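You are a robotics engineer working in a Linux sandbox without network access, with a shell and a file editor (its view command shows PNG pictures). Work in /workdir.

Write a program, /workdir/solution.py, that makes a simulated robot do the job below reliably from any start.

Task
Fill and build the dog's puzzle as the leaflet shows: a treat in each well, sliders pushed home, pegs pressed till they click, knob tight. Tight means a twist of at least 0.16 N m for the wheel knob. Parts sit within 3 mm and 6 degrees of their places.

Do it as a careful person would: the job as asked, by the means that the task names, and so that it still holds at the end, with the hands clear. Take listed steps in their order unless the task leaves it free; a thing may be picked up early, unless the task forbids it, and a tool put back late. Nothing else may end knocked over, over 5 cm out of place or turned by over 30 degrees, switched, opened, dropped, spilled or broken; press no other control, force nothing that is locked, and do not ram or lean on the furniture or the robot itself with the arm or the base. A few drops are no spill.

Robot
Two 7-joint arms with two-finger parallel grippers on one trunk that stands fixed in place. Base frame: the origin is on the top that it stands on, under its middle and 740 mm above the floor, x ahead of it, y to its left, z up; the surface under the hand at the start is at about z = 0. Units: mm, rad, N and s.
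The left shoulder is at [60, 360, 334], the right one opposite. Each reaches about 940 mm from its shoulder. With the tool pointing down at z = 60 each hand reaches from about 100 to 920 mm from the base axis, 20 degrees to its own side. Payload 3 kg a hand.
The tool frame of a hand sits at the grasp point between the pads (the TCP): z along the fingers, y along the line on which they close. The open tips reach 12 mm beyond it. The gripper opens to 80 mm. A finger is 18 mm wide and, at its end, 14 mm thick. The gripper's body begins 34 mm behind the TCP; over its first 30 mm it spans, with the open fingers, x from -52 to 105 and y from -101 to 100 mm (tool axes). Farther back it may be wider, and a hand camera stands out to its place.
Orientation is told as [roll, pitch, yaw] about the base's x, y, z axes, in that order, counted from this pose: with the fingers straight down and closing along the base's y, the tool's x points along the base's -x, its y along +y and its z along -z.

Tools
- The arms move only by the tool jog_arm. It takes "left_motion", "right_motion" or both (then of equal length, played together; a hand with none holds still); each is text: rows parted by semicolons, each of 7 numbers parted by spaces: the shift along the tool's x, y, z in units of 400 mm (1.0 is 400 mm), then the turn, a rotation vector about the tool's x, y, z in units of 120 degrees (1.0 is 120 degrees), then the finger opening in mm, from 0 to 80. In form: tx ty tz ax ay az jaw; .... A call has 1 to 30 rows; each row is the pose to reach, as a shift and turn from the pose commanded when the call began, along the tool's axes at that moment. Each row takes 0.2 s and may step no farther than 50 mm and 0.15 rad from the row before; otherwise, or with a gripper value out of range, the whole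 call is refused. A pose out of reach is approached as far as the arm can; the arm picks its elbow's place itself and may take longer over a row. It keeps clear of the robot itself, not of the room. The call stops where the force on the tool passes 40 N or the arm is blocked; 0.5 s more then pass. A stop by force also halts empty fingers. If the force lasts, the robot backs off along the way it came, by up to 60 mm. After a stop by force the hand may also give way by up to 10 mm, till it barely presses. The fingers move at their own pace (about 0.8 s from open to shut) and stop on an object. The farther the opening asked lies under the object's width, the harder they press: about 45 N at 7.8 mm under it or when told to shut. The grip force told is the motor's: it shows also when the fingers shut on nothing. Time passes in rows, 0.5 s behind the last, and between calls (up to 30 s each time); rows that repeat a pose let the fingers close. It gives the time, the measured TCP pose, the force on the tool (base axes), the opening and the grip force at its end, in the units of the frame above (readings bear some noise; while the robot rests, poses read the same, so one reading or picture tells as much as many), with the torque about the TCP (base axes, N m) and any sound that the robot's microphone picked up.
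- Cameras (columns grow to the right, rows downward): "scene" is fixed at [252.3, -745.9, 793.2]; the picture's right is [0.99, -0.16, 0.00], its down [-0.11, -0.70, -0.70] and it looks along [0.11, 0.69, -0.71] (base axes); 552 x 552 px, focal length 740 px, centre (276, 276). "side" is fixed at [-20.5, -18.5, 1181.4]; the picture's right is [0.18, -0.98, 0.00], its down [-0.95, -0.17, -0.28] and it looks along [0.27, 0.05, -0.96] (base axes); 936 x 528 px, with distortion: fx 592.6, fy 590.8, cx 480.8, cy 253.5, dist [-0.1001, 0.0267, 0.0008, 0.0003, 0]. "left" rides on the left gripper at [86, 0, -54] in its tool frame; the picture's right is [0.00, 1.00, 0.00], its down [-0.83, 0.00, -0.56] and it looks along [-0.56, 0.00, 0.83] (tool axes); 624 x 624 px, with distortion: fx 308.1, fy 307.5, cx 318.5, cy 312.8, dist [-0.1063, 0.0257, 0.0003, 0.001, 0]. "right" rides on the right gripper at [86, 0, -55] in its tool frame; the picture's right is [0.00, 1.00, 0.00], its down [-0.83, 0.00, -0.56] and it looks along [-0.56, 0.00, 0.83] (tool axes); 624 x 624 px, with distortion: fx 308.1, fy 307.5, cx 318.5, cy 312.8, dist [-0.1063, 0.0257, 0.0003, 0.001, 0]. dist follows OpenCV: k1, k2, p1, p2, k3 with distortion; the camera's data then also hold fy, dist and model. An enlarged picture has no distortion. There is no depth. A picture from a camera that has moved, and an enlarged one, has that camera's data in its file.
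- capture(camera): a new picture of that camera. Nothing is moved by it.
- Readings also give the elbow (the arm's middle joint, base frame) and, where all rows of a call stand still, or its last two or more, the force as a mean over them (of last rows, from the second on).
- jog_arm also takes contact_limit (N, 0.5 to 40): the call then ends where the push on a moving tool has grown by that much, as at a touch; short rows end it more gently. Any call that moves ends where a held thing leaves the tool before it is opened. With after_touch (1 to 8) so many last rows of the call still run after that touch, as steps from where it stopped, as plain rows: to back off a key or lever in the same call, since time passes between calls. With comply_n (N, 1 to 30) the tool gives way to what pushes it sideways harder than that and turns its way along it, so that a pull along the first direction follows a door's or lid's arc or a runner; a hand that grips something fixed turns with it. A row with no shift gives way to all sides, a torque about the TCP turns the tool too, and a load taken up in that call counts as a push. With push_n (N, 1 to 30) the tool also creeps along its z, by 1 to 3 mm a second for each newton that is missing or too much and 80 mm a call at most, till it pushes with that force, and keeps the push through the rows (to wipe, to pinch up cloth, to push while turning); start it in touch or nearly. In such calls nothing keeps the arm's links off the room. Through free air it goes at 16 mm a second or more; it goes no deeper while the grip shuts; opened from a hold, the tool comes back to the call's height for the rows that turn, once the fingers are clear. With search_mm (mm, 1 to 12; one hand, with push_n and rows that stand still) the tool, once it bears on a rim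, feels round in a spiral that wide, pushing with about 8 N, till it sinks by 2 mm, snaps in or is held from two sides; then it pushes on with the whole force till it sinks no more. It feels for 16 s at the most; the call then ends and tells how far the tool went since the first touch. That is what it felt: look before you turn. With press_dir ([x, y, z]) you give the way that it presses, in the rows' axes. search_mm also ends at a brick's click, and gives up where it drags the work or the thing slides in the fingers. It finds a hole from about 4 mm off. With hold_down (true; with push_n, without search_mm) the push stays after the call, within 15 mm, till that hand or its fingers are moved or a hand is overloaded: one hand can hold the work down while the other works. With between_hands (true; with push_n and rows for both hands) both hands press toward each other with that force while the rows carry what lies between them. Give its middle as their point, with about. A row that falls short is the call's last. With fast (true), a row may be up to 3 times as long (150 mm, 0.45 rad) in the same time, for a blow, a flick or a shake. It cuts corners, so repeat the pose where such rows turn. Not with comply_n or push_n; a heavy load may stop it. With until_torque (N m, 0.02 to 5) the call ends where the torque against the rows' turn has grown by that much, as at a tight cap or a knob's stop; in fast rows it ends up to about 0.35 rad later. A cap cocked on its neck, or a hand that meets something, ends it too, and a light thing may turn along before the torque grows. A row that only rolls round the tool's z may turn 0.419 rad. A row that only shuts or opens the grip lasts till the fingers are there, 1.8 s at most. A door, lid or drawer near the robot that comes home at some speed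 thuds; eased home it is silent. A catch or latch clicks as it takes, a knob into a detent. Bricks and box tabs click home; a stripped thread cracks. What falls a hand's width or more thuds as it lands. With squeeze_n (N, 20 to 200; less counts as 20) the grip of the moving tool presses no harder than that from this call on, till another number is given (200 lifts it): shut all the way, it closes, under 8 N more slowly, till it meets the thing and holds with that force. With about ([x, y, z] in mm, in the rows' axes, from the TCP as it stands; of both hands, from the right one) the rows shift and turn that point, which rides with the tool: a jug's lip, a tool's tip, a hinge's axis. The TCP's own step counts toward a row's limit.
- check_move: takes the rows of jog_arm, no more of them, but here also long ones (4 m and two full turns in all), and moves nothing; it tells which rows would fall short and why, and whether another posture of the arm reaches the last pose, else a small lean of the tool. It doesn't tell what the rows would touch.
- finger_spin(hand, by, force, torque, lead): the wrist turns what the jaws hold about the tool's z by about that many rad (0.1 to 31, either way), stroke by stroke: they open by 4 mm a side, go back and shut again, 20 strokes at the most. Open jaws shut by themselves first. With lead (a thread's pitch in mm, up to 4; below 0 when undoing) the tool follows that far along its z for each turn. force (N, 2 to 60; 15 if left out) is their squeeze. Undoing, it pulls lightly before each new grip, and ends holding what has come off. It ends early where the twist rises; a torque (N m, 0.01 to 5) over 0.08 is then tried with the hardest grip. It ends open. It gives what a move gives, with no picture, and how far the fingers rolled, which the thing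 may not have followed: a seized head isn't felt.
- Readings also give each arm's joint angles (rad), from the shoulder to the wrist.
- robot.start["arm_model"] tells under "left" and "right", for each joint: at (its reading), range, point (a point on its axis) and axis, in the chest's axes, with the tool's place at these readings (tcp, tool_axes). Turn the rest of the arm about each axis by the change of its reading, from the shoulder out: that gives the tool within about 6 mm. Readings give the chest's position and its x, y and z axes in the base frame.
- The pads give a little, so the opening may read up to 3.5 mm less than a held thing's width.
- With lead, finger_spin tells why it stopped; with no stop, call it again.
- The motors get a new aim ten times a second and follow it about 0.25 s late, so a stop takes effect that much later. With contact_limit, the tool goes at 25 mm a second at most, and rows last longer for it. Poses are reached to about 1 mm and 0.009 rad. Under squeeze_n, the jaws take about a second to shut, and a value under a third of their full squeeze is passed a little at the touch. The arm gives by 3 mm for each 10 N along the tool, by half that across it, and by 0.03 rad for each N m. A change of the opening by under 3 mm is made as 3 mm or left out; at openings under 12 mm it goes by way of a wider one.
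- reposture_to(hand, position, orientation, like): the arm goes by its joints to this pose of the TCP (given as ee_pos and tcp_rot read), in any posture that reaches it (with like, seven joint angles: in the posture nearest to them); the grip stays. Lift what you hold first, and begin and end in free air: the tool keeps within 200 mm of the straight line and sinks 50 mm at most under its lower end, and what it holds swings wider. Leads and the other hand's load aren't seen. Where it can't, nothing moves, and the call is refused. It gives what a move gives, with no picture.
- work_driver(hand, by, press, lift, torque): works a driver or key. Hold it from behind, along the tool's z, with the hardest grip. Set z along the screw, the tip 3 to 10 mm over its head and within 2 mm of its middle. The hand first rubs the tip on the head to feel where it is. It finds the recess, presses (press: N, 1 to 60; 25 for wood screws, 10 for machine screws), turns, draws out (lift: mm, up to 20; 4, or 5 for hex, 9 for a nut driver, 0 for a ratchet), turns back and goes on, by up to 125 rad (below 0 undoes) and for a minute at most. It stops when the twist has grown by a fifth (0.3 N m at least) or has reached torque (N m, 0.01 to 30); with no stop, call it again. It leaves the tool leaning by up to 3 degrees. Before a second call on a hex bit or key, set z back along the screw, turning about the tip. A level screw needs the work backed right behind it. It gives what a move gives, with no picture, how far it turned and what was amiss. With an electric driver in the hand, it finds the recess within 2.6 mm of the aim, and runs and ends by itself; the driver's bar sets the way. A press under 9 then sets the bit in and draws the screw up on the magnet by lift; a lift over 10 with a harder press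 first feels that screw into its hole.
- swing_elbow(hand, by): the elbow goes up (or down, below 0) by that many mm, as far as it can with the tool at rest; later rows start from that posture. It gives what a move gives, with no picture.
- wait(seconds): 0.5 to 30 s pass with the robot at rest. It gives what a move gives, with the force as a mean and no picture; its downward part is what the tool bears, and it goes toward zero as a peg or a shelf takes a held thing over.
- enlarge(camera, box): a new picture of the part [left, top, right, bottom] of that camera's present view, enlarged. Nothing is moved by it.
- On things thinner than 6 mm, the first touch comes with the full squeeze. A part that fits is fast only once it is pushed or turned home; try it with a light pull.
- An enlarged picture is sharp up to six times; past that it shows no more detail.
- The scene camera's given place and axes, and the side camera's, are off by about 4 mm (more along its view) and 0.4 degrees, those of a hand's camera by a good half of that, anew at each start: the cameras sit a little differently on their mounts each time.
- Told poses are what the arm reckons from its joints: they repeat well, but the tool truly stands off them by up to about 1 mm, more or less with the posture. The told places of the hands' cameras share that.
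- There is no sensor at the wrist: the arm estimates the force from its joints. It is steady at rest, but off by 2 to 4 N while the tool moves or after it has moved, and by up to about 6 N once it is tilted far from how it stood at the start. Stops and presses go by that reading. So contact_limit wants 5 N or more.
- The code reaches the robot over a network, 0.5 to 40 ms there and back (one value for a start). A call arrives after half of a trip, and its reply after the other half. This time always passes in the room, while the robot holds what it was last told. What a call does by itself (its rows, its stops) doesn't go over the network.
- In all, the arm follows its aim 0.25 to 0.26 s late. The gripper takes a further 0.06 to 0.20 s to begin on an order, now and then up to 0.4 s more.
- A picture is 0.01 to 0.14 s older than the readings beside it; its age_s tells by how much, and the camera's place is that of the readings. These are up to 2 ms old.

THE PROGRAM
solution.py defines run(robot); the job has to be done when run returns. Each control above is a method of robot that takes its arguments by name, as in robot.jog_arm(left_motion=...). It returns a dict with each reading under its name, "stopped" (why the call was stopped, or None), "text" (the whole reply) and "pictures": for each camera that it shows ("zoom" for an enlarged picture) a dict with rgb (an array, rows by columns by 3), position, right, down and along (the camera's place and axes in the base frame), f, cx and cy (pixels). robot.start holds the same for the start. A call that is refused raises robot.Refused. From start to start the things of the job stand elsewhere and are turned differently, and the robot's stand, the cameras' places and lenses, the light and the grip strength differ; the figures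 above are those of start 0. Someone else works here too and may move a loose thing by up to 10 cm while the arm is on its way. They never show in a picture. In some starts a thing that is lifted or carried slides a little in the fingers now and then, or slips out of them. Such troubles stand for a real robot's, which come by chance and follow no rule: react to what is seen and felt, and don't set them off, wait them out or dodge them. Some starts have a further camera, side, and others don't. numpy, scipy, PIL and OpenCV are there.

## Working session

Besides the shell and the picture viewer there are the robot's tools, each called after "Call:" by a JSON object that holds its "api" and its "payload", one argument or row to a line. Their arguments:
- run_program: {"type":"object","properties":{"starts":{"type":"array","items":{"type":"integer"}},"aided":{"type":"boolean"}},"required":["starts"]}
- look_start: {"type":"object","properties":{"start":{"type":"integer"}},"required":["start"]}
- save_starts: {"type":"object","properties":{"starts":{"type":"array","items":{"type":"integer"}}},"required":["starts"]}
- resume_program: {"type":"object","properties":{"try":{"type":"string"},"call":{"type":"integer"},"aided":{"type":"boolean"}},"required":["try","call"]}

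Start 0 reads:
clock: 0.0
left_ee_pos: [515.4, 386.5, 272.7]
left_tcp_rot: [0.0, 0.0, 0.0]
left_contact_force: [0.0, 0.0, 0.0]
left_ft_torque: [0.0, 0.0, 0.0]
left_finger_gap: 80.0
left_finger_force: 0.1
left_joint angles: [-0.075, -0.197, 0.017, 2.456, 0.003, 0.881, -0.061]
left_elbow: [79.1, 360.0, 659.8]
right_ee_pos: [588.3, -30.7, 269.1]
right_tcp_rot: [0.002, -0.002, 0.0]
right_contact_force: [0.0, 0.0, 0.0]
right_ft_torque: [0.0, 0.0, 0.0]
right_finger_gap: 80.0
right_finger_force: 0.1
right_joint angles: [0.494, 0.281, 0.068, 1.864, -0.023, 0.997, 0.572]
right_elbow: [204.0, -275.8, 614.9]
chest position: [-0.1, -0.0, 333.8]
chest axes: [[1.0, 0.0, 0.0], [0.0, 1.0, 0.0], [0.0, 0.0, 1.0]]
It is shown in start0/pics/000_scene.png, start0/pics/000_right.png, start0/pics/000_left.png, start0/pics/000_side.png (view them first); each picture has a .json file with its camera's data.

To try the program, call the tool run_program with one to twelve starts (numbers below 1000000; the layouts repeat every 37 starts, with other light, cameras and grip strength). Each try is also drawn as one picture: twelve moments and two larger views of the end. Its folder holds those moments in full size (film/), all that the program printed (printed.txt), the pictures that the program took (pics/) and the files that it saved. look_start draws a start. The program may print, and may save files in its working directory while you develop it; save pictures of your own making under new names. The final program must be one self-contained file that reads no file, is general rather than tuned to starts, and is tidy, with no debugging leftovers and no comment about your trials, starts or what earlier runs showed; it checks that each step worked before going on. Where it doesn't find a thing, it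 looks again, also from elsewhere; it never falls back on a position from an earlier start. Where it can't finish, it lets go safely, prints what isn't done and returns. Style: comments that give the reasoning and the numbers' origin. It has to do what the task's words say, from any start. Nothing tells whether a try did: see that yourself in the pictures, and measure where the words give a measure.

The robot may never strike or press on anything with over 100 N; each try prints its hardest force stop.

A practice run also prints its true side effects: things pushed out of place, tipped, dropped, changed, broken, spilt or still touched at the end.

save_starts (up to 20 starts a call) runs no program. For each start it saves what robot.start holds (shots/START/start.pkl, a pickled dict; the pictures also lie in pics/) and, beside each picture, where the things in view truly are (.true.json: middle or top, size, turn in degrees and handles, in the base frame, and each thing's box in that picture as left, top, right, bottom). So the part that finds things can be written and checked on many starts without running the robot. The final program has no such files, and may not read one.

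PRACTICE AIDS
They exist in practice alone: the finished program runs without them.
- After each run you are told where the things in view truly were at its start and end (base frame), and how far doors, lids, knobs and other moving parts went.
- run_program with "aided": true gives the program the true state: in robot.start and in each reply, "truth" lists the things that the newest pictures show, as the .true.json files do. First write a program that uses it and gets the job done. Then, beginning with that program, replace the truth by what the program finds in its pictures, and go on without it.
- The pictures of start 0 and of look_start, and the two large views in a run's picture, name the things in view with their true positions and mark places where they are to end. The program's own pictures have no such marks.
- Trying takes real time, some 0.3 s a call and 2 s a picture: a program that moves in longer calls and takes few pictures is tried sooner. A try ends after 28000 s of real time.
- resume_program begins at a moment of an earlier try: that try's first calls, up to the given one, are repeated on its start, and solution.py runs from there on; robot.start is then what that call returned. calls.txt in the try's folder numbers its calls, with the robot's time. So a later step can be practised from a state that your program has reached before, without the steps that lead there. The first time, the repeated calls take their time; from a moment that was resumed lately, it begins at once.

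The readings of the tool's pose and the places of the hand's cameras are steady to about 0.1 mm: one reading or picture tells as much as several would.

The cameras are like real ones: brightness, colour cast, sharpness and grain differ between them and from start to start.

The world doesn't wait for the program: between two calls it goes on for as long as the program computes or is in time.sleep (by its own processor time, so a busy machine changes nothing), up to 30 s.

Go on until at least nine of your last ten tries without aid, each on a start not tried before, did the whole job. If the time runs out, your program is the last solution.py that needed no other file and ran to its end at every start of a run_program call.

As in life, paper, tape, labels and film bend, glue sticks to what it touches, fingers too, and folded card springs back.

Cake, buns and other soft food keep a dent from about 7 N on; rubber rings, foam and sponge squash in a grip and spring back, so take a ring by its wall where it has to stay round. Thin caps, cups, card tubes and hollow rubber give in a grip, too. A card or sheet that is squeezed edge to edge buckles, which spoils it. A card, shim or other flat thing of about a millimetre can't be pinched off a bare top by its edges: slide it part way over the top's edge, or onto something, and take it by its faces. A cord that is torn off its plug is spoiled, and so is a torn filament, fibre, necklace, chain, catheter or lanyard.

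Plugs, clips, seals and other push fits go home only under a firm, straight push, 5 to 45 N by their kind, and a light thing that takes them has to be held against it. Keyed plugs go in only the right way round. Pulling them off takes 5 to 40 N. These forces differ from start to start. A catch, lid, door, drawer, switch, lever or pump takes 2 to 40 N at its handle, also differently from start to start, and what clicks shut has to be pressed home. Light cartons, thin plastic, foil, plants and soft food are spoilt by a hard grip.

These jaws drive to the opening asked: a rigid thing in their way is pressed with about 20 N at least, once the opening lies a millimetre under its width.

```bash
cd /workdir; ls -laR . | head -60; for f in start0/pics/*.json; do echo $f; cat $f; echo; done; python3 -c "import cv2, scipy, numpy; print(cv2.__version__, scipy.__version__, numpy.__version__)"; nproc; free -g
```

```text
.:
total 16
drwxr-xr-x  4 agent agent 4096 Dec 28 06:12 .
drwxr-xr-x 22 root  root  4096 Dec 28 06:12 ..
drwxr-xr-x  2 agent agent 4096 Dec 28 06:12 pics
drwxr-xr-x  3 agent agent 4096 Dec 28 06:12 start0

./pics:
total 8
drwxr-xr-x 2 agent agent 4096 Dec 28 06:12 .
drwxr-xr-x 4 agent agent 4096 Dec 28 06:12 ..

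./start0:
total 12
drwxr-xr-x 3 agent agent 4096 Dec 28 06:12 .
drwxr-xr-x 4 agent agent 4096 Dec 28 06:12 ..
drwxr-xr-x 2 agent agent 4096 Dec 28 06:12 pics

./start0/pics:
total 2100
drwxr-xr-x 2 agent agent   4096 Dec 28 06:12 .
drwxr-xr-x 3 agent agent   4096 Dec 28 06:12 ..
-rw-r--r-- 1 agent agent    263 Jan  1  1970 000_left.json
-rw-r--r-- 1 agent agent 550241 Jan  1  1970 000_left.png
-rw-r--r-- 1 agent agent    269 Jan  1  1970 000_right.json
-rw-r--r-- 1 agent agent 450921 Jan  1  1970 000_right.png
-rw-r--r-- 1 agent agent    195 Jan  1  1970 000_scene.json
-rw-r--r-- 1 agent agent 493468 Jan  1  1970 000_scene.png
-rw-r--r-- 1 agent agent    270 Jan  1  1970 000_side.json
-rw-r--r-- 1 agent agent 621189 Jan  1  1970 000_side.png
start0/pics/000_left.json
{"position": [428.7, 386.5, 328.1], "right": [0.0001, 1.0, 0.0], "down": [0.8271, -0.0001, 0.5622], "along": [0.5622, 0.0, -0.8271], "f": 308.1, "cx": 318.5, "cy": 312.8, "fy": 307.5, "dist": [-0.1063, 0.0257, 0.0003, 0.001, 0], "model": "radial", "age_s": 0.108}
start0/pics/000_right.json
{"position": [503.8, -30.3, 323.3], "right": [-0.0001, 1.0, 0.0011], "down": [0.8266, -0.0004, 0.5629], "along": [0.5629, 0.001, -0.8266], "f": 308.1, "cx": 318.5, "cy": 312.8, "fy": 307.5, "dist": [-0.1063, 0.0257, 0.0003, 0.001, 0], "model": "radial", "age_s": 0.118}
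start0/pics/000_scene.json
{"position": [252.3, -745.9, 793.2], "right": [0.987, -0.1605, 0.0], "down": [-0.1142, -0.7023, -0.7026], "along": [0.1128, 0.6935, -0.7116], "f": 740.5, "cx": 276.0, "cy": 276.0, "age_s": 0.095}
start0/pics/000_side.json
{"position": [-20.5, -18.5, 1181.4], "right": [0.178, -0.984, 0.0], "down": [-0.9454, -0.171, -0.2774], "along": [0.273, 0.0494, -0.9608], "f": 592.6, "cx": 480.8, "cy": 253.5, "fy": 590.8, "dist": [-0.1001, 0.0267, 0.0008, 0.0003, 0], "model": "radial", "age_s": 0.106}
4.12.0 1.16.1 2.3.5
2
               total        used        free      shared  buff/cache   available
Mem:               3           0           3           0           0           3
Swap:              0           0           0
```

View /workdir/start0/pics/000_scene.png

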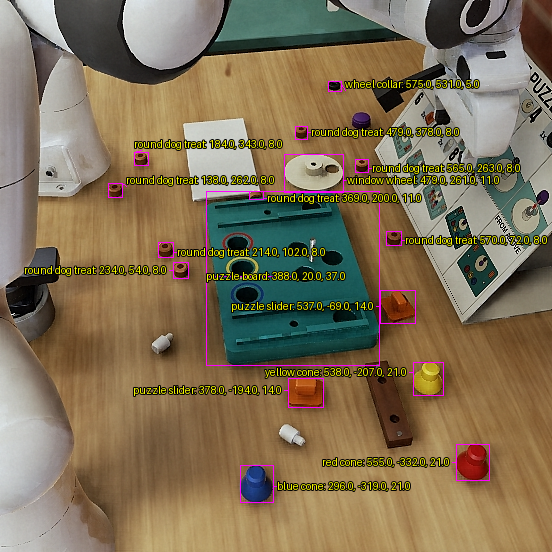

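View /workdir/start0/pics/000_right.png

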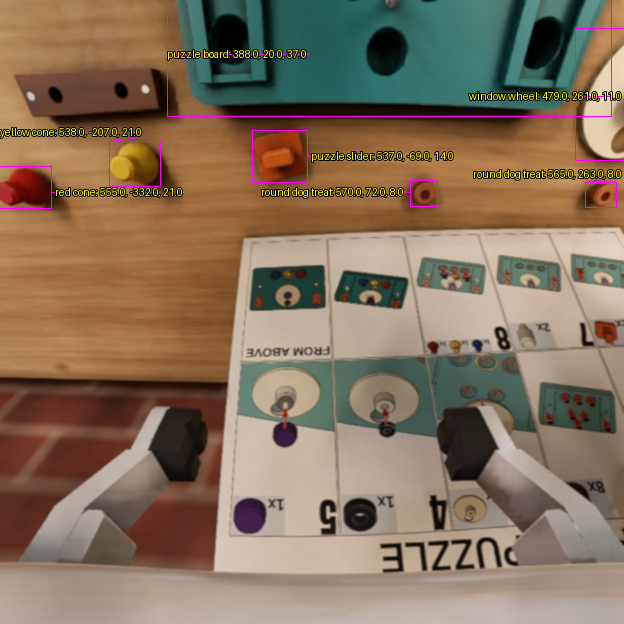

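View /workdir/start0/pics/000_left.png

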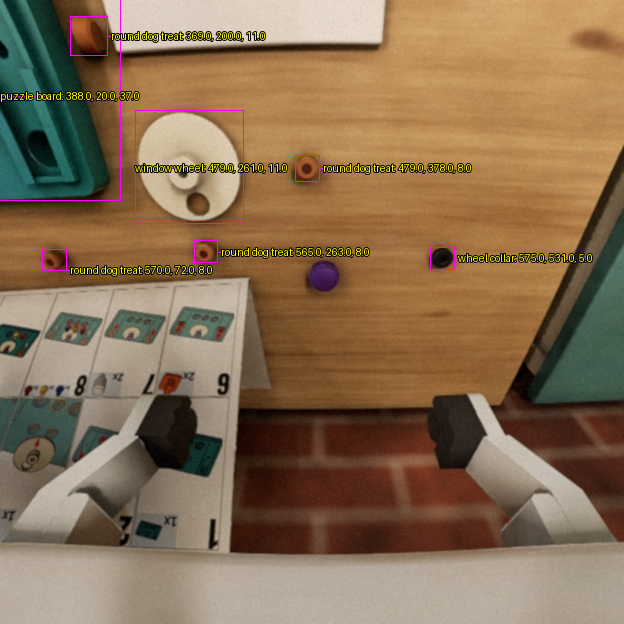

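View /workdir/start0/pics/000_side.png

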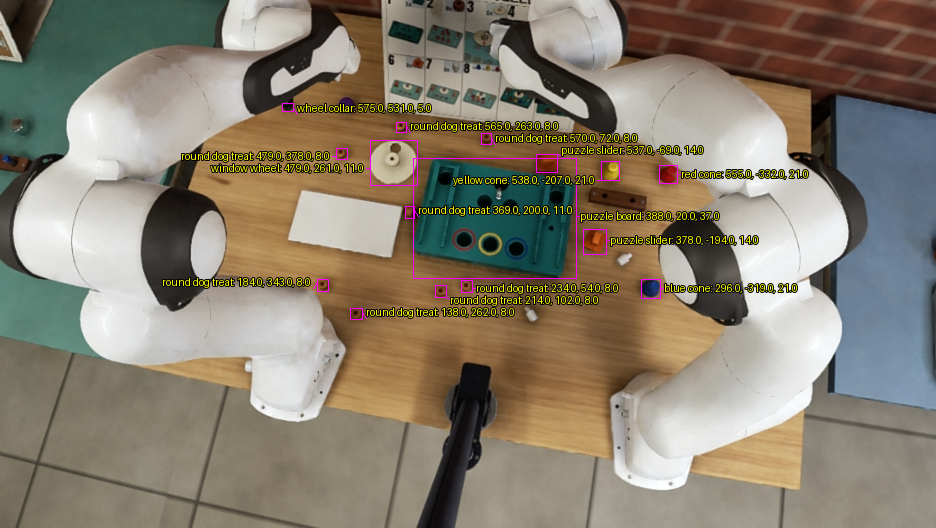

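Call:
{"api": "save_starts", "payload": {
  "starts": [0,1,2,3,4,5,6,7,8,9,10,11,12,13,14,15,16,17,18,19]
}}

```text
shots/0: start.pkl, pics/000_scene.true.json, pics/000_right.true.json, pics/000_left.true.json, pics/000_side.true.json
shots/1: start.pkl, pics/000_scene.true.json, pics/000_right.true.json, pics/000_left.true.json, pics/000_side.true.json
shots/2: start.pkl, pics/000_scene.true.json, pics/000_right.true.json, pics/000_left.true.json, pics/000_side.true.json
shots/3: start.pkl, pics/000_scene.true.json, pics/000_right.true.json, pics/000_left.true.json, pics/000_side.true.json
shots/4: start.pkl, pics/000_scene.true.json, pics/000_right.true.json, pics/000_left.true.json, pics/000_side.true.json
shots/5: start.pkl, pics/000_scene.true.json, pics/000_right.true.json, pics/000_left.true.json, pics/000_side.true.json
shots/6: start.pkl, pics/000_scene.true.json, pics/000_right.true.json, pics/000_left.true.json, pics/000_side.true.json
shots/7: start.pkl, pics/000_scene.true.json, pics/000_right.true.json, pics/000_left.true.json, pics/000_side.true.json
shots/8: start.pkl, pics/000_scene.true.json, pics/000_right.true.json, pics/000_left.true.json, pics/000_side.true.json
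shots/9: start.pkl, pics/000_scene.true.json, pics/000_right.true.json, pics/000_left.true.json, pics/000_side.true.json
shots/10: start.pkl, pics/000_scene.true.json, pics/000_right.true.json, pics/000_left.true.json, pics/000_side.true.json
shots/11: start.pkl, pics/000_scene.true.json, pics/000_right.true.json, pics/000_left.true.json, pics/000_side.true.json
shots/12: start.pkl, pics/000_scene.true.json, pics/000_right.true.json, pics/000_left.true.json, pics/000_side.true.json
shots/13: start.pkl, pics/000_scene.true.json, pics/000_right.true.json, pics/000_left.true.json, pics/000_side.true.json
shots/14: start.pkl, pics/000_scene.true.json, pics/000_right.true.json, pics/000_left.true.json, pics/000_side.true.json
shots/15: start.pkl, pics/000_scene.true.json, pics/000_right.true.json, pics/000_left.true.json, pics/000_side.true.json
shots/16: start.pkl, pics/000_scene.true.json, pics/000_right.true.json, pics/000_left.true.json, pics/000_side.true.json
shots/17: start.pkl, pics/000_scene.true.json, pics/000_right.true.json, pics/000_left.true.json, pics/000_side.true.json
shots/18: start.pkl, pics/000_scene.true.json, pics/000_right.true.json, pics/000_left.true.json, pics/000_side.true.json
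shots/19: start.pkl, pics/000_scene.true.json, pics/000_right.true.json, pics/000_left.true.json, pics/000_side.true.json
```

Call:
{"api": "save_starts", "payload": {
  "starts": [20,21,22,23,24,25,26,27,28,29,30,31,32,33,34,35,36]
}}

```text
shots/20: start.pkl, pics/000_scene.true.json, pics/000_right.true.json, pics/000_left.true.json, pics/000_side.true.json
shots/21: start.pkl, pics/000_scene.true.json, pics/000_right.true.json, pics/000_left.true.json, pics/000_side.true.json
shots/22: start.pkl, pics/000_scene.true.json, pics/000_right.true.json, pics/000_left.true.json, pics/000_side.true.json
shots/23: start.pkl, pics/000_scene.true.json, pics/000_right.true.json, pics/000_left.true.json, pics/000_side.true.json
shots/24: start.pkl, pics/000_scene.true.json, pics/000_right.true.json, pics/000_left.true.json, pics/000_side.true.json
shots/25: start.pkl, pics/000_scene.true.json, pics/000_right.true.json, pics/000_left.true.json, pics/000_side.true.json
shots/26: start.pkl, pics/000_scene.true.json, pics/000_right.true.json, pics/000_left.true.json, pics/000_side.true.json
shots/27: start.pkl, pics/000_scene.true.json, pics/000_right.true.json, pics/000_left.true.json, pics/000_side.true.json
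shots/28: start.pkl, pics/000_scene.true.json, pics/000_right.true.json, pics/000_left.true.json, pics/000_side.true.json
shots/29: start.pkl, pics/000_scene.true.json, pics/000_right.true.json, pics/000_left.true.json, pics/000_side.true.json
shots/30: start.pkl, pics/000_scene.true.json, pics/000_right.true.json, pics/000_left.true.json, pics/000_side.true.json
shots/31: start.pkl, pics/000_scene.true.json, pics/000_right.true.json, pics/000_left.true.json, pics/000_side.true.json
shots/32: start.pkl, pics/000_scene.true.json, pics/000_right.true.json, pics/000_left.true.json, pics/000_side.true.json
shots/33: start.pkl, pics/000_scene.true.json, pics/000_right.true.json, pics/000_left.true.json, pics/000_side.true.json
shots/34: start.pkl, pics/000_scene.true.json, pics/000_right.true.json, pics/000_left.true.json, pics/000_side.true.json
shots/35: start.pkl, pics/000_scene.true.json, pics/000_right.true.json, pics/000_left.true.json, pics/000_side.true.json
shots/36: start.pkl, pics/000_scene.true.json, pics/000_right.true.json, pics/000_left.true.json, pics/000_side.true.json
```

```bash
cd /workdir; ls shots/0 shots/0/pics; cat shots/0/pics/000_side.true.json; echo; cat shots/0/pics/000_scene.true.json; python3 -c "
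import pickle
s=pickle.load(open('shots/0/start.pkl','rb'))
for k,v in s.items():
    if k=='pictures':
        for c,p in v.items(): print(c,{a:(b if a!='rgb' else b.shape) for a,b in p.items()})
    else: print(k,repr(v))
"
```

```text
shots/0:
pics
start.pkl

shots/0/pics:
000_left.json
000_left.png
000_left.true.json
000_right.json
000_right.png
000_right.true.json
000_scene.json
000_scene.png
000_scene.true.json
000_side.json
000_side.png
000_side.true.json
{"time_s": 0.0, "things": [{"name": "puzzle board", "centre": [388.0, 20.0, 37.0], "size": [310.0, 210.0, 74.0], "yaw": -90.0, "tilt": 0, "foot_top_z": [0.0, 74.0], "box": [413, 158, 576, 278]}, {"name": "round dog treat", "centre": [565.0, 263.0, 8.0], "size": [22.0, 22.0, 15.0], "yaw": 44.0, "tilt": 0, "foot_top_z": [0.0, 15.0], "box": [396, 122, 406, 132]}, {"name": "round dog treat", "centre": [369.0, 200.0, 11.0], "size": [22.0, 22.0, 15.0], "yaw": -3.0, "tilt": 90, "foot_top_z": [-4.0, 26.0], "box": [405, 206, 414, 218]}, {"name": "round dog treat", "centre": [570.0, 72.0, 8.0], "size": [22.0, 22.0, 15.0], "yaw": 163.0, "tilt": 0, "foot_top_z": [0.0, 15.0], "box": [481, 133, 491, 144]}, {"name": "round dog treat", "centre": [138.0, 262.0, 8.0], "size": [22.0, 22.0, 15.0], "yaw": -97.0, "tilt": 0, "foot_top_z": [0.0, 15.0], "box": [350, 308, 362, 319]}, {"name": "round dog treat", "centre": [184.0, 343.0, 8.0], "size": [22.0, 22.0, 15.0], "yaw": -36.0, "tilt": 0, "foot_top_z": [0.0, 15.0], "box": [317, 279, 328, 291]}, {"name": "round dog treat", "centre": [479.0, 378.0, 8.0], "size": [22.0, 22.0, 15.0], "yaw": -174.0, "tilt": 0, "foot_top_z": [0.0, 15.0], "box": [336, 148, 347, 159]}, {"name": "round dog treat", "centre": [214.0, 102.0, 8.0], "size": [22.0, 22.0, 15.0], "yaw": 12.0, "tilt": 0, "foot_top_z":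 [0.0, 15.0], "box": [435, 285, 446, 297]}, {"name": "round dog treat", "centre": [234.0, 54.0, 8.0], "size": [22.0, 22.0, 15.0], "yaw": 79.0, "tilt": 0, "foot_top_z": [0.0, 15.0], "box": [461, 280, 472, 292]}, {"name": "window wheel", "centre": [479.0, 261.0, 11.0], "size": [101.0, 101.0, 22.0], "yaw": -86.0, "tilt": 0, "foot_top_z": [0.0, 22.0], "box": [370, 140, 417, 185]}, {"name": "wheel collar", "centre": [575.0, 531.0, 5.0], "size": [24.0, 23.0, 9.0], "yaw": -65.0, "tilt": 0, "foot_top_z": [0.0, 9.0], "box": [282, 103, 293, 111]}, {"name": "puzzle slider", "centre": [537.0, -69.0, 14.0], "size": [40.0, 44.0, 27.0], "yaw": -169.0, "tilt": 0, "foot_top_z": [0.0, 27.0], "box": [536, 154, 557, 172]}, {"name": "puzzle slider", "centre": [378.0, -194.0, 14.0], "size": [40.0, 44.0, 27.0], "yaw": 78.0, "tilt": 0, "foot_top_z": [0.0, 27.0], "box": [583, 229, 606, 254]}, {"name": "red cone", "centre": [555.0, -332.0, 21.0], "size": [38.0, 38.0, 41.0], "yaw": 95.0, "tilt": 0, "foot_top_z": [0.0, 41.0], "box": [659, 165, 677, 183]}, {"name": "yellow cone", "centre": [538.0, -207.0, 21.0], "size": [38.0, 38.0, 41.0], "yaw": 9.0, "tilt": 0, "foot_top_z": [0.0, 41.0], "box": [601, 161, 619, 180]}, {"name": "blue cone", "centre": [296.0, -319.0, 21.0], "size": [38.0, 38.0, 41.0], "yaw": 71.0, "tilt": 0, "foot_top_z": [0.0, 41.0], "box": [641, 279, 660, 298]}]}
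{"time_s": 0.0, "things": [{"name": "puzzle board", "centre": [388.0, 20.0, 37.0], "size": [310.0, 210.0, 74.0], "yaw": -90.0, "tilt": 0, "foot_top_z": [0.0, 74.0], "box": [206, 191, 379, 365]}, {"name": "round dog treat", "centre": [565.0, 263.0, 8.0], "size": [22.0, 22.0, 15.0], "yaw": 44.0, "tilt": 0, "foot_top_z": [0.0, 15.0], "box": [355, 159, 368, 172]}, {"name": "round dog treat", "centre": [369.0, 200.0, 11.0], "size": [22.0, 22.0, 15.0], "yaw": -3.0, "tilt": 90, "foot_top_z": [-4.0, 26.0], "box": [249, 191, 263, 199]}, {"name": "round dog treat", "centre": [570.0, 72.0, 8.0], "size": [22.0, 22.0, 15.0], "yaw": 163.0, "tilt": 0, "foot_top_z": [0.0, 15.0], "box": [386, 231, 401, 245]}, {"name": "round dog treat", "centre": [138.0, 262.0, 8.0], "size": [22.0, 22.0, 15.0], "yaw": -97.0, "tilt": 0, "foot_top_z": [0.0, 15.0], "box": [108, 183, 122, 197]}, {"name": "round dog treat", "centre": [184.0, 343.0, 8.0], "size": [22.0, 22.0, 15.0], "yaw": -36.0, "tilt": 0, "foot_top_z": [0.0, 15.0], "box": [134, 152, 148, 165]}, {"name": "round dog treat", "centre": [479.0, 378.0, 8.0], "size": [22.0, 22.0, 15.0], "yaw": -174.0, "tilt": 0, "foot_top_z": [0.0, 15.0], "box": [295, 126, 307, 139]}, {"name": "round dog treat", "centre": [214.0, 102.0, 8.0], "size": [22.0, 22.0, 15.0], "yaw": 12.0, "tilt": 0, "foot_top_z": [0.0, 15.0], "box": [158, 242, 173, 257]}, {"name": "round dog treat", "centre": [234.0, 54.0, 8.0], "size": [22.0, 22.0, 15.0], "yaw": 79.0, "tilt": 0, "foot_top_z": [0.0, 15.0], "box": [173, 262, 188, 278]}, {"name": "window wheel", "centre": [479.0, 261.0, 11.0], "size": [101.0, 101.0, 22.0], "yaw": -86.0, "tilt": 0, "foot_top_z": [0.0, 22.0], "box": [284, 154, 343, 192]}, {"name": "wheel collar", "centre": [575.0, 531.0, 5.0], "size": [24.0, 23.0, 9.0], "yaw":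 -65.0, "tilt": 0, "foot_top_z": [0.0, 9.0], "box": [328, 81, 341, 91]}, {"name": "puzzle slider", "centre": [537.0, -69.0, 14.0], "size": [40.0, 44.0, 27.0], "yaw": -169.0, "tilt": 0, "foot_top_z": [0.0, 27.0], "box": [380, 290, 415, 323]}, {"name": "puzzle slider", "centre": [378.0, -194.0, 14.0], "size": [40.0, 44.0, 27.0], "yaw": 78.0, "tilt": 0, "foot_top_z": [0.0, 27.0], "box": [288, 378, 323, 407]}, {"name": "red cone", "centre": [555.0, -332.0, 21.0], "size": [38.0, 38.0, 41.0], "yaw": 95.0, "tilt": 0, "foot_top_z": [0.0, 41.0], "box": [456, 444, 489, 480]}, {"name": "yellow cone", "centre": [538.0, -207.0, 21.0], "size": [38.0, 38.0, 41.0], "yaw": 9.0, "tilt": 0, "foot_top_z": [0.0, 41.0], "box": [413, 362, 443, 395]}, {"name": "blue cone", "centre": [296.0, -319.0, 21.0], "size": [38.0, 38.0, 41.0], "yaw": 71.0, "tilt": 0, "foot_top_z": [0.0, 41.0], "box": [240, 465, 273, 502]}]}stopped None
text 'clock: 0.0\nleft_ee_pos: [515.4, 386.5, 272.7]\nleft_tcp_rot: [0.0, 0.0, 0.0]\nleft_contact_force: [0.0, 0.0, 0.0]\nleft_ft_torque: [0.0, 0.0, 0.0]\nleft_finger_gap: 80.0\nleft_finger_force: 0.1\nleft_joint angles: [-0.075, -0.197, 0.017, 2.456, 0.003, 0.881, -0.061]\nleft_elbow: [79.1, 360.0, 659.8]\nright_ee_pos: [588.3, -30.7, 269.1]\nright_tcp_rot: [0.002, -0.002, 0.0]\nright_contact_force: [0.0, 0.0, 0.0]\nright_ft_torque: [0.0, 0.0, 0.0]\nright_finger_gap: 80.0\nright_finger_force: 0.1\nright_joint angles: [0.494, 0.281, 0.068, 1.864, -0.023, 0.997, 0.572]\nright_elbow: [204.0, -275.8, 614.9]\nchest position: [-0.1, -0.0, 333.8]\nchest axes: [[1.0, 0.0, 0.0], [0.0, 1.0, 0.0], [0.0, 0.0, 1.0]]'
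clock 0.0
left_ee_pos [515.4, 386.5, 272.7]
left_tcp_rot [0.0, 0.0, 0.0]
left_contact_force [0.0, 0.0, 0.0]
left_ft_torque [0.0, 0.0, 0.0]
left_finger_gap 80.0
left_finger_force 0.1
left_joint angles [-0.075, -0.197, 0.017, 2.456, 0.003, 0.881, -0.061]
left_elbow [79.1, 360.0, 659.8]
right_ee_pos [588.3, -30.7, 269.1]
right_tcp_rot [0.002, -0.002, 0.0]
right_contact_force [0.0, 0.0, 0.0]
right_ft_torque [0.0, 0.0, 0.0]
right_finger_gap 80.0
right_finger_force 0.1
right_joint angles [0.494, 0.281, 0.068, 1.864, -0.023, 0.997, 0.572]
right_elbow [204.0, -275.8, 614.9]
chest position [-0.1, -0.0, 333.8]
chest axes [[1.0, 0.0, 0.0], [0.0, 1.0, 0.0], [0.0, 0.0, 1.0]]
scene {'position': array([ 252.3, -745.9,  793.2]), 'right': array([ 0.987 , -0.1605,  0.    ]), 'down': array([-0.1142, -0.7023, -0.7026]), 'along': array([ 0.1128,  0.6935, -0.7116]), 'f': 740.5, 'cx': 276.0, 'cy': 276.0, 'age_s': 0.095, 'rgb': (552, 552, 3)}
right {'position': array([503.8, -30.3, 323.3]), 'right': array([-1.0e-04,  1.0e+00,  1.1e-03]), 'down': array([ 8.266e-01, -4.000e-04,  5.629e-01]), 'along': array([ 0.5629,  0.001 , -0.8266]), 'f': 308.1, 'cx': 318.5, 'cy': 312.8, 'fy': 307.5, 'dist': array([-0.1063,  0.0257,  0.0003,  0.001 ,  0.    ]), 'model': 'radial', 'age_s': 0.118, 'rgb': (624, 624, 3)}
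left {'position': array([428.7, 386.5, 328.1]), 'right': array([1.e-04, 1.e+00, 0.e+00]), 'down': array([ 8.271e-01, -1.000e-04,  5.622e-01]), 'along': array([ 0.5622,  0.    , -0.8271]), 'f': 308.1, 'cx': 318.5, 'cy': 312.8, 'fy': 307.5, 'dist': array([-0.1063,  0.0257,  0.0003,  0.001 ,  0.    ]), 'model': 'radial', 'age_s': 0.108, 'rgb': (624, 624, 3)}
side {'position': array([ -20.5,  -18.5, 1181.4]), 'right': array([ 0.178, -0.984,  0.   ]), 'down': array([-0.9454, -0.171 , -0.2774]), 'along': array([ 0.273 ,  0.0494, -0.9608]), 'f': 592.6, 'cx': 480.8, 'cy': 253.5, 'fy': 590.8, 'dist': array([-0.1001,  0.0267,  0.0008,  0.0003,  0.    ]), 'model': 'radial', 'age_s': 0.106, 'rgb': (528, 936, 3)}
arm_model {'left': {'at': [-0.07557, -0.19705, 0.0171, 2.45638, 0.00436, 0.88191, -0.06178], 'range': [[-2.86234, 2.86234], [-1.72788, 1.72788], [-2.86234, 2.86234], [0.10472, 3.03687], [-2.86234, 2.86234], [-0.57596, 3.12414], [-3.64774, 2.07694]], 'point': [[60.0, 360.0, 0.0], [60.0, 360.0, 0.0], [-1.7, 355.3, 309.9], [79.1, 360.0, 326.1], [427.4, 381.1, 145.8], [427.4, 381.1, 145.8], [515.2, 386.6, 38.8]], 'axis': [[0.0, 0.0, -1.0], [-0.0755, 0.9971, 0.0], [0.1952, 0.0148, -0.9806], [-0.0588, 0.9983, 0.0034], [-0.7707, -0.0475, 0.6354], [-0.0615, 0.9981, 0.0], [-0.0003, 0.0, 1.0]], 'slides': [False, False, False, False, False, False, False], 'tcp': [515.3, 386.6, -61.2], 'tool_axes': [[-1.0, 0.0003, -0.0003], [0.0003, 1.0, 0.0], [0.0003, 0.0, -1.0]]}, 'right': {'at': [0.49358, 0.28082, 0.06877, 1.86349, -0.02251, 0.99606, 0.57194], 'range': [[-2.86234, 2.86234], [-1.72788, 1.72788], [-2.86234, 2.86234], [0.10472, 3.03687], [-2.86234, 2.86234], [-0.57596, 3.12414], [-3.64774, 2.07694]], 'point': [[60.0, -360.0, 0.0], [60.0, -360.0, 0.0], [137.1, -318.5, 303.7], [204.1, -276.0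, 280.8], [514.0, -78.7, 142.0], [514.0, -78.7, 142.0], [588.2, -31.0, 35.2]], 'axis': [[0.0, 0.0, 1.0], [-0.4738, 0.8806, 0.0], [0.2441, 0.1313, 0.9608], [-0.5309, 0.8472, 0.0191], [0.7066, 0.4549, -0.542], [-0.5413, 0.8409, 0.0001], [0.0015, 0.0012, -1.0]], 'slides': [False, False, False, False, False, False, False], 'tcp': [588.3, -30.8, -64.8], 'tool_axes': [[-1.0, 0.0, -0.0015], [0.0, 1.0, 0.0012], [0.0015, 0.0012, -1.0]]}}
```

```bash
cd /workdir; mkdir -p tmp; cat > tmp/mont.py <<'E'
import cv2, numpy as np, sys, glob, os
def mont(files, cols, scale=1.0, out='tmp/m.png', labels=None):
    ims=[]
    for i,f in enumerate(files):
        im=cv2.imread(f) if isinstance(f,str) else f
        if im is None: continue
        im=cv2.resize(im,None,fx=scale,fy=scale,interpolation=cv2.INTER_AREA if scale<1 else cv2.INTER_CUBIC)
        lab=labels[i] if labels else (f[-30:] if isinstance(f,str) else '')
        cv2.putText(im,str(lab),(3,14),0,0.45,(0,255,255),1)
        ims.append(im)
    h=max(i.shape[0] for i in ims); w=max(i.shape[1] for i in ims)
    rows=(len(ims)+cols-1)//cols
    M=np.zeros((rows*h,cols*w,3),np.uint8)
    for k,im in enumerate(ims):
        M[(k//cols)*h:(k//cols)*h+im.shape[0],(k%cols)*w:(k%cols)*w+im.shape[1]]=im
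    cv2.imwrite(out,M)
if __name__=='__main__':
    mont(sys.argv[4:],int(sys.argv[2]),float(sys.argv[3]),sys.argv[1])
E
python3 tmp/mont.py tmp/m1.png 3 0.65 shots/{1..12}/pics/000_side.png; ls shots/*/pics/000_side.png | wc -l;  python3 tmp/mont.py tmp/m2.png 4 0.85 shots/{1..12}/pics/000_scene.png
```

```text
37
```

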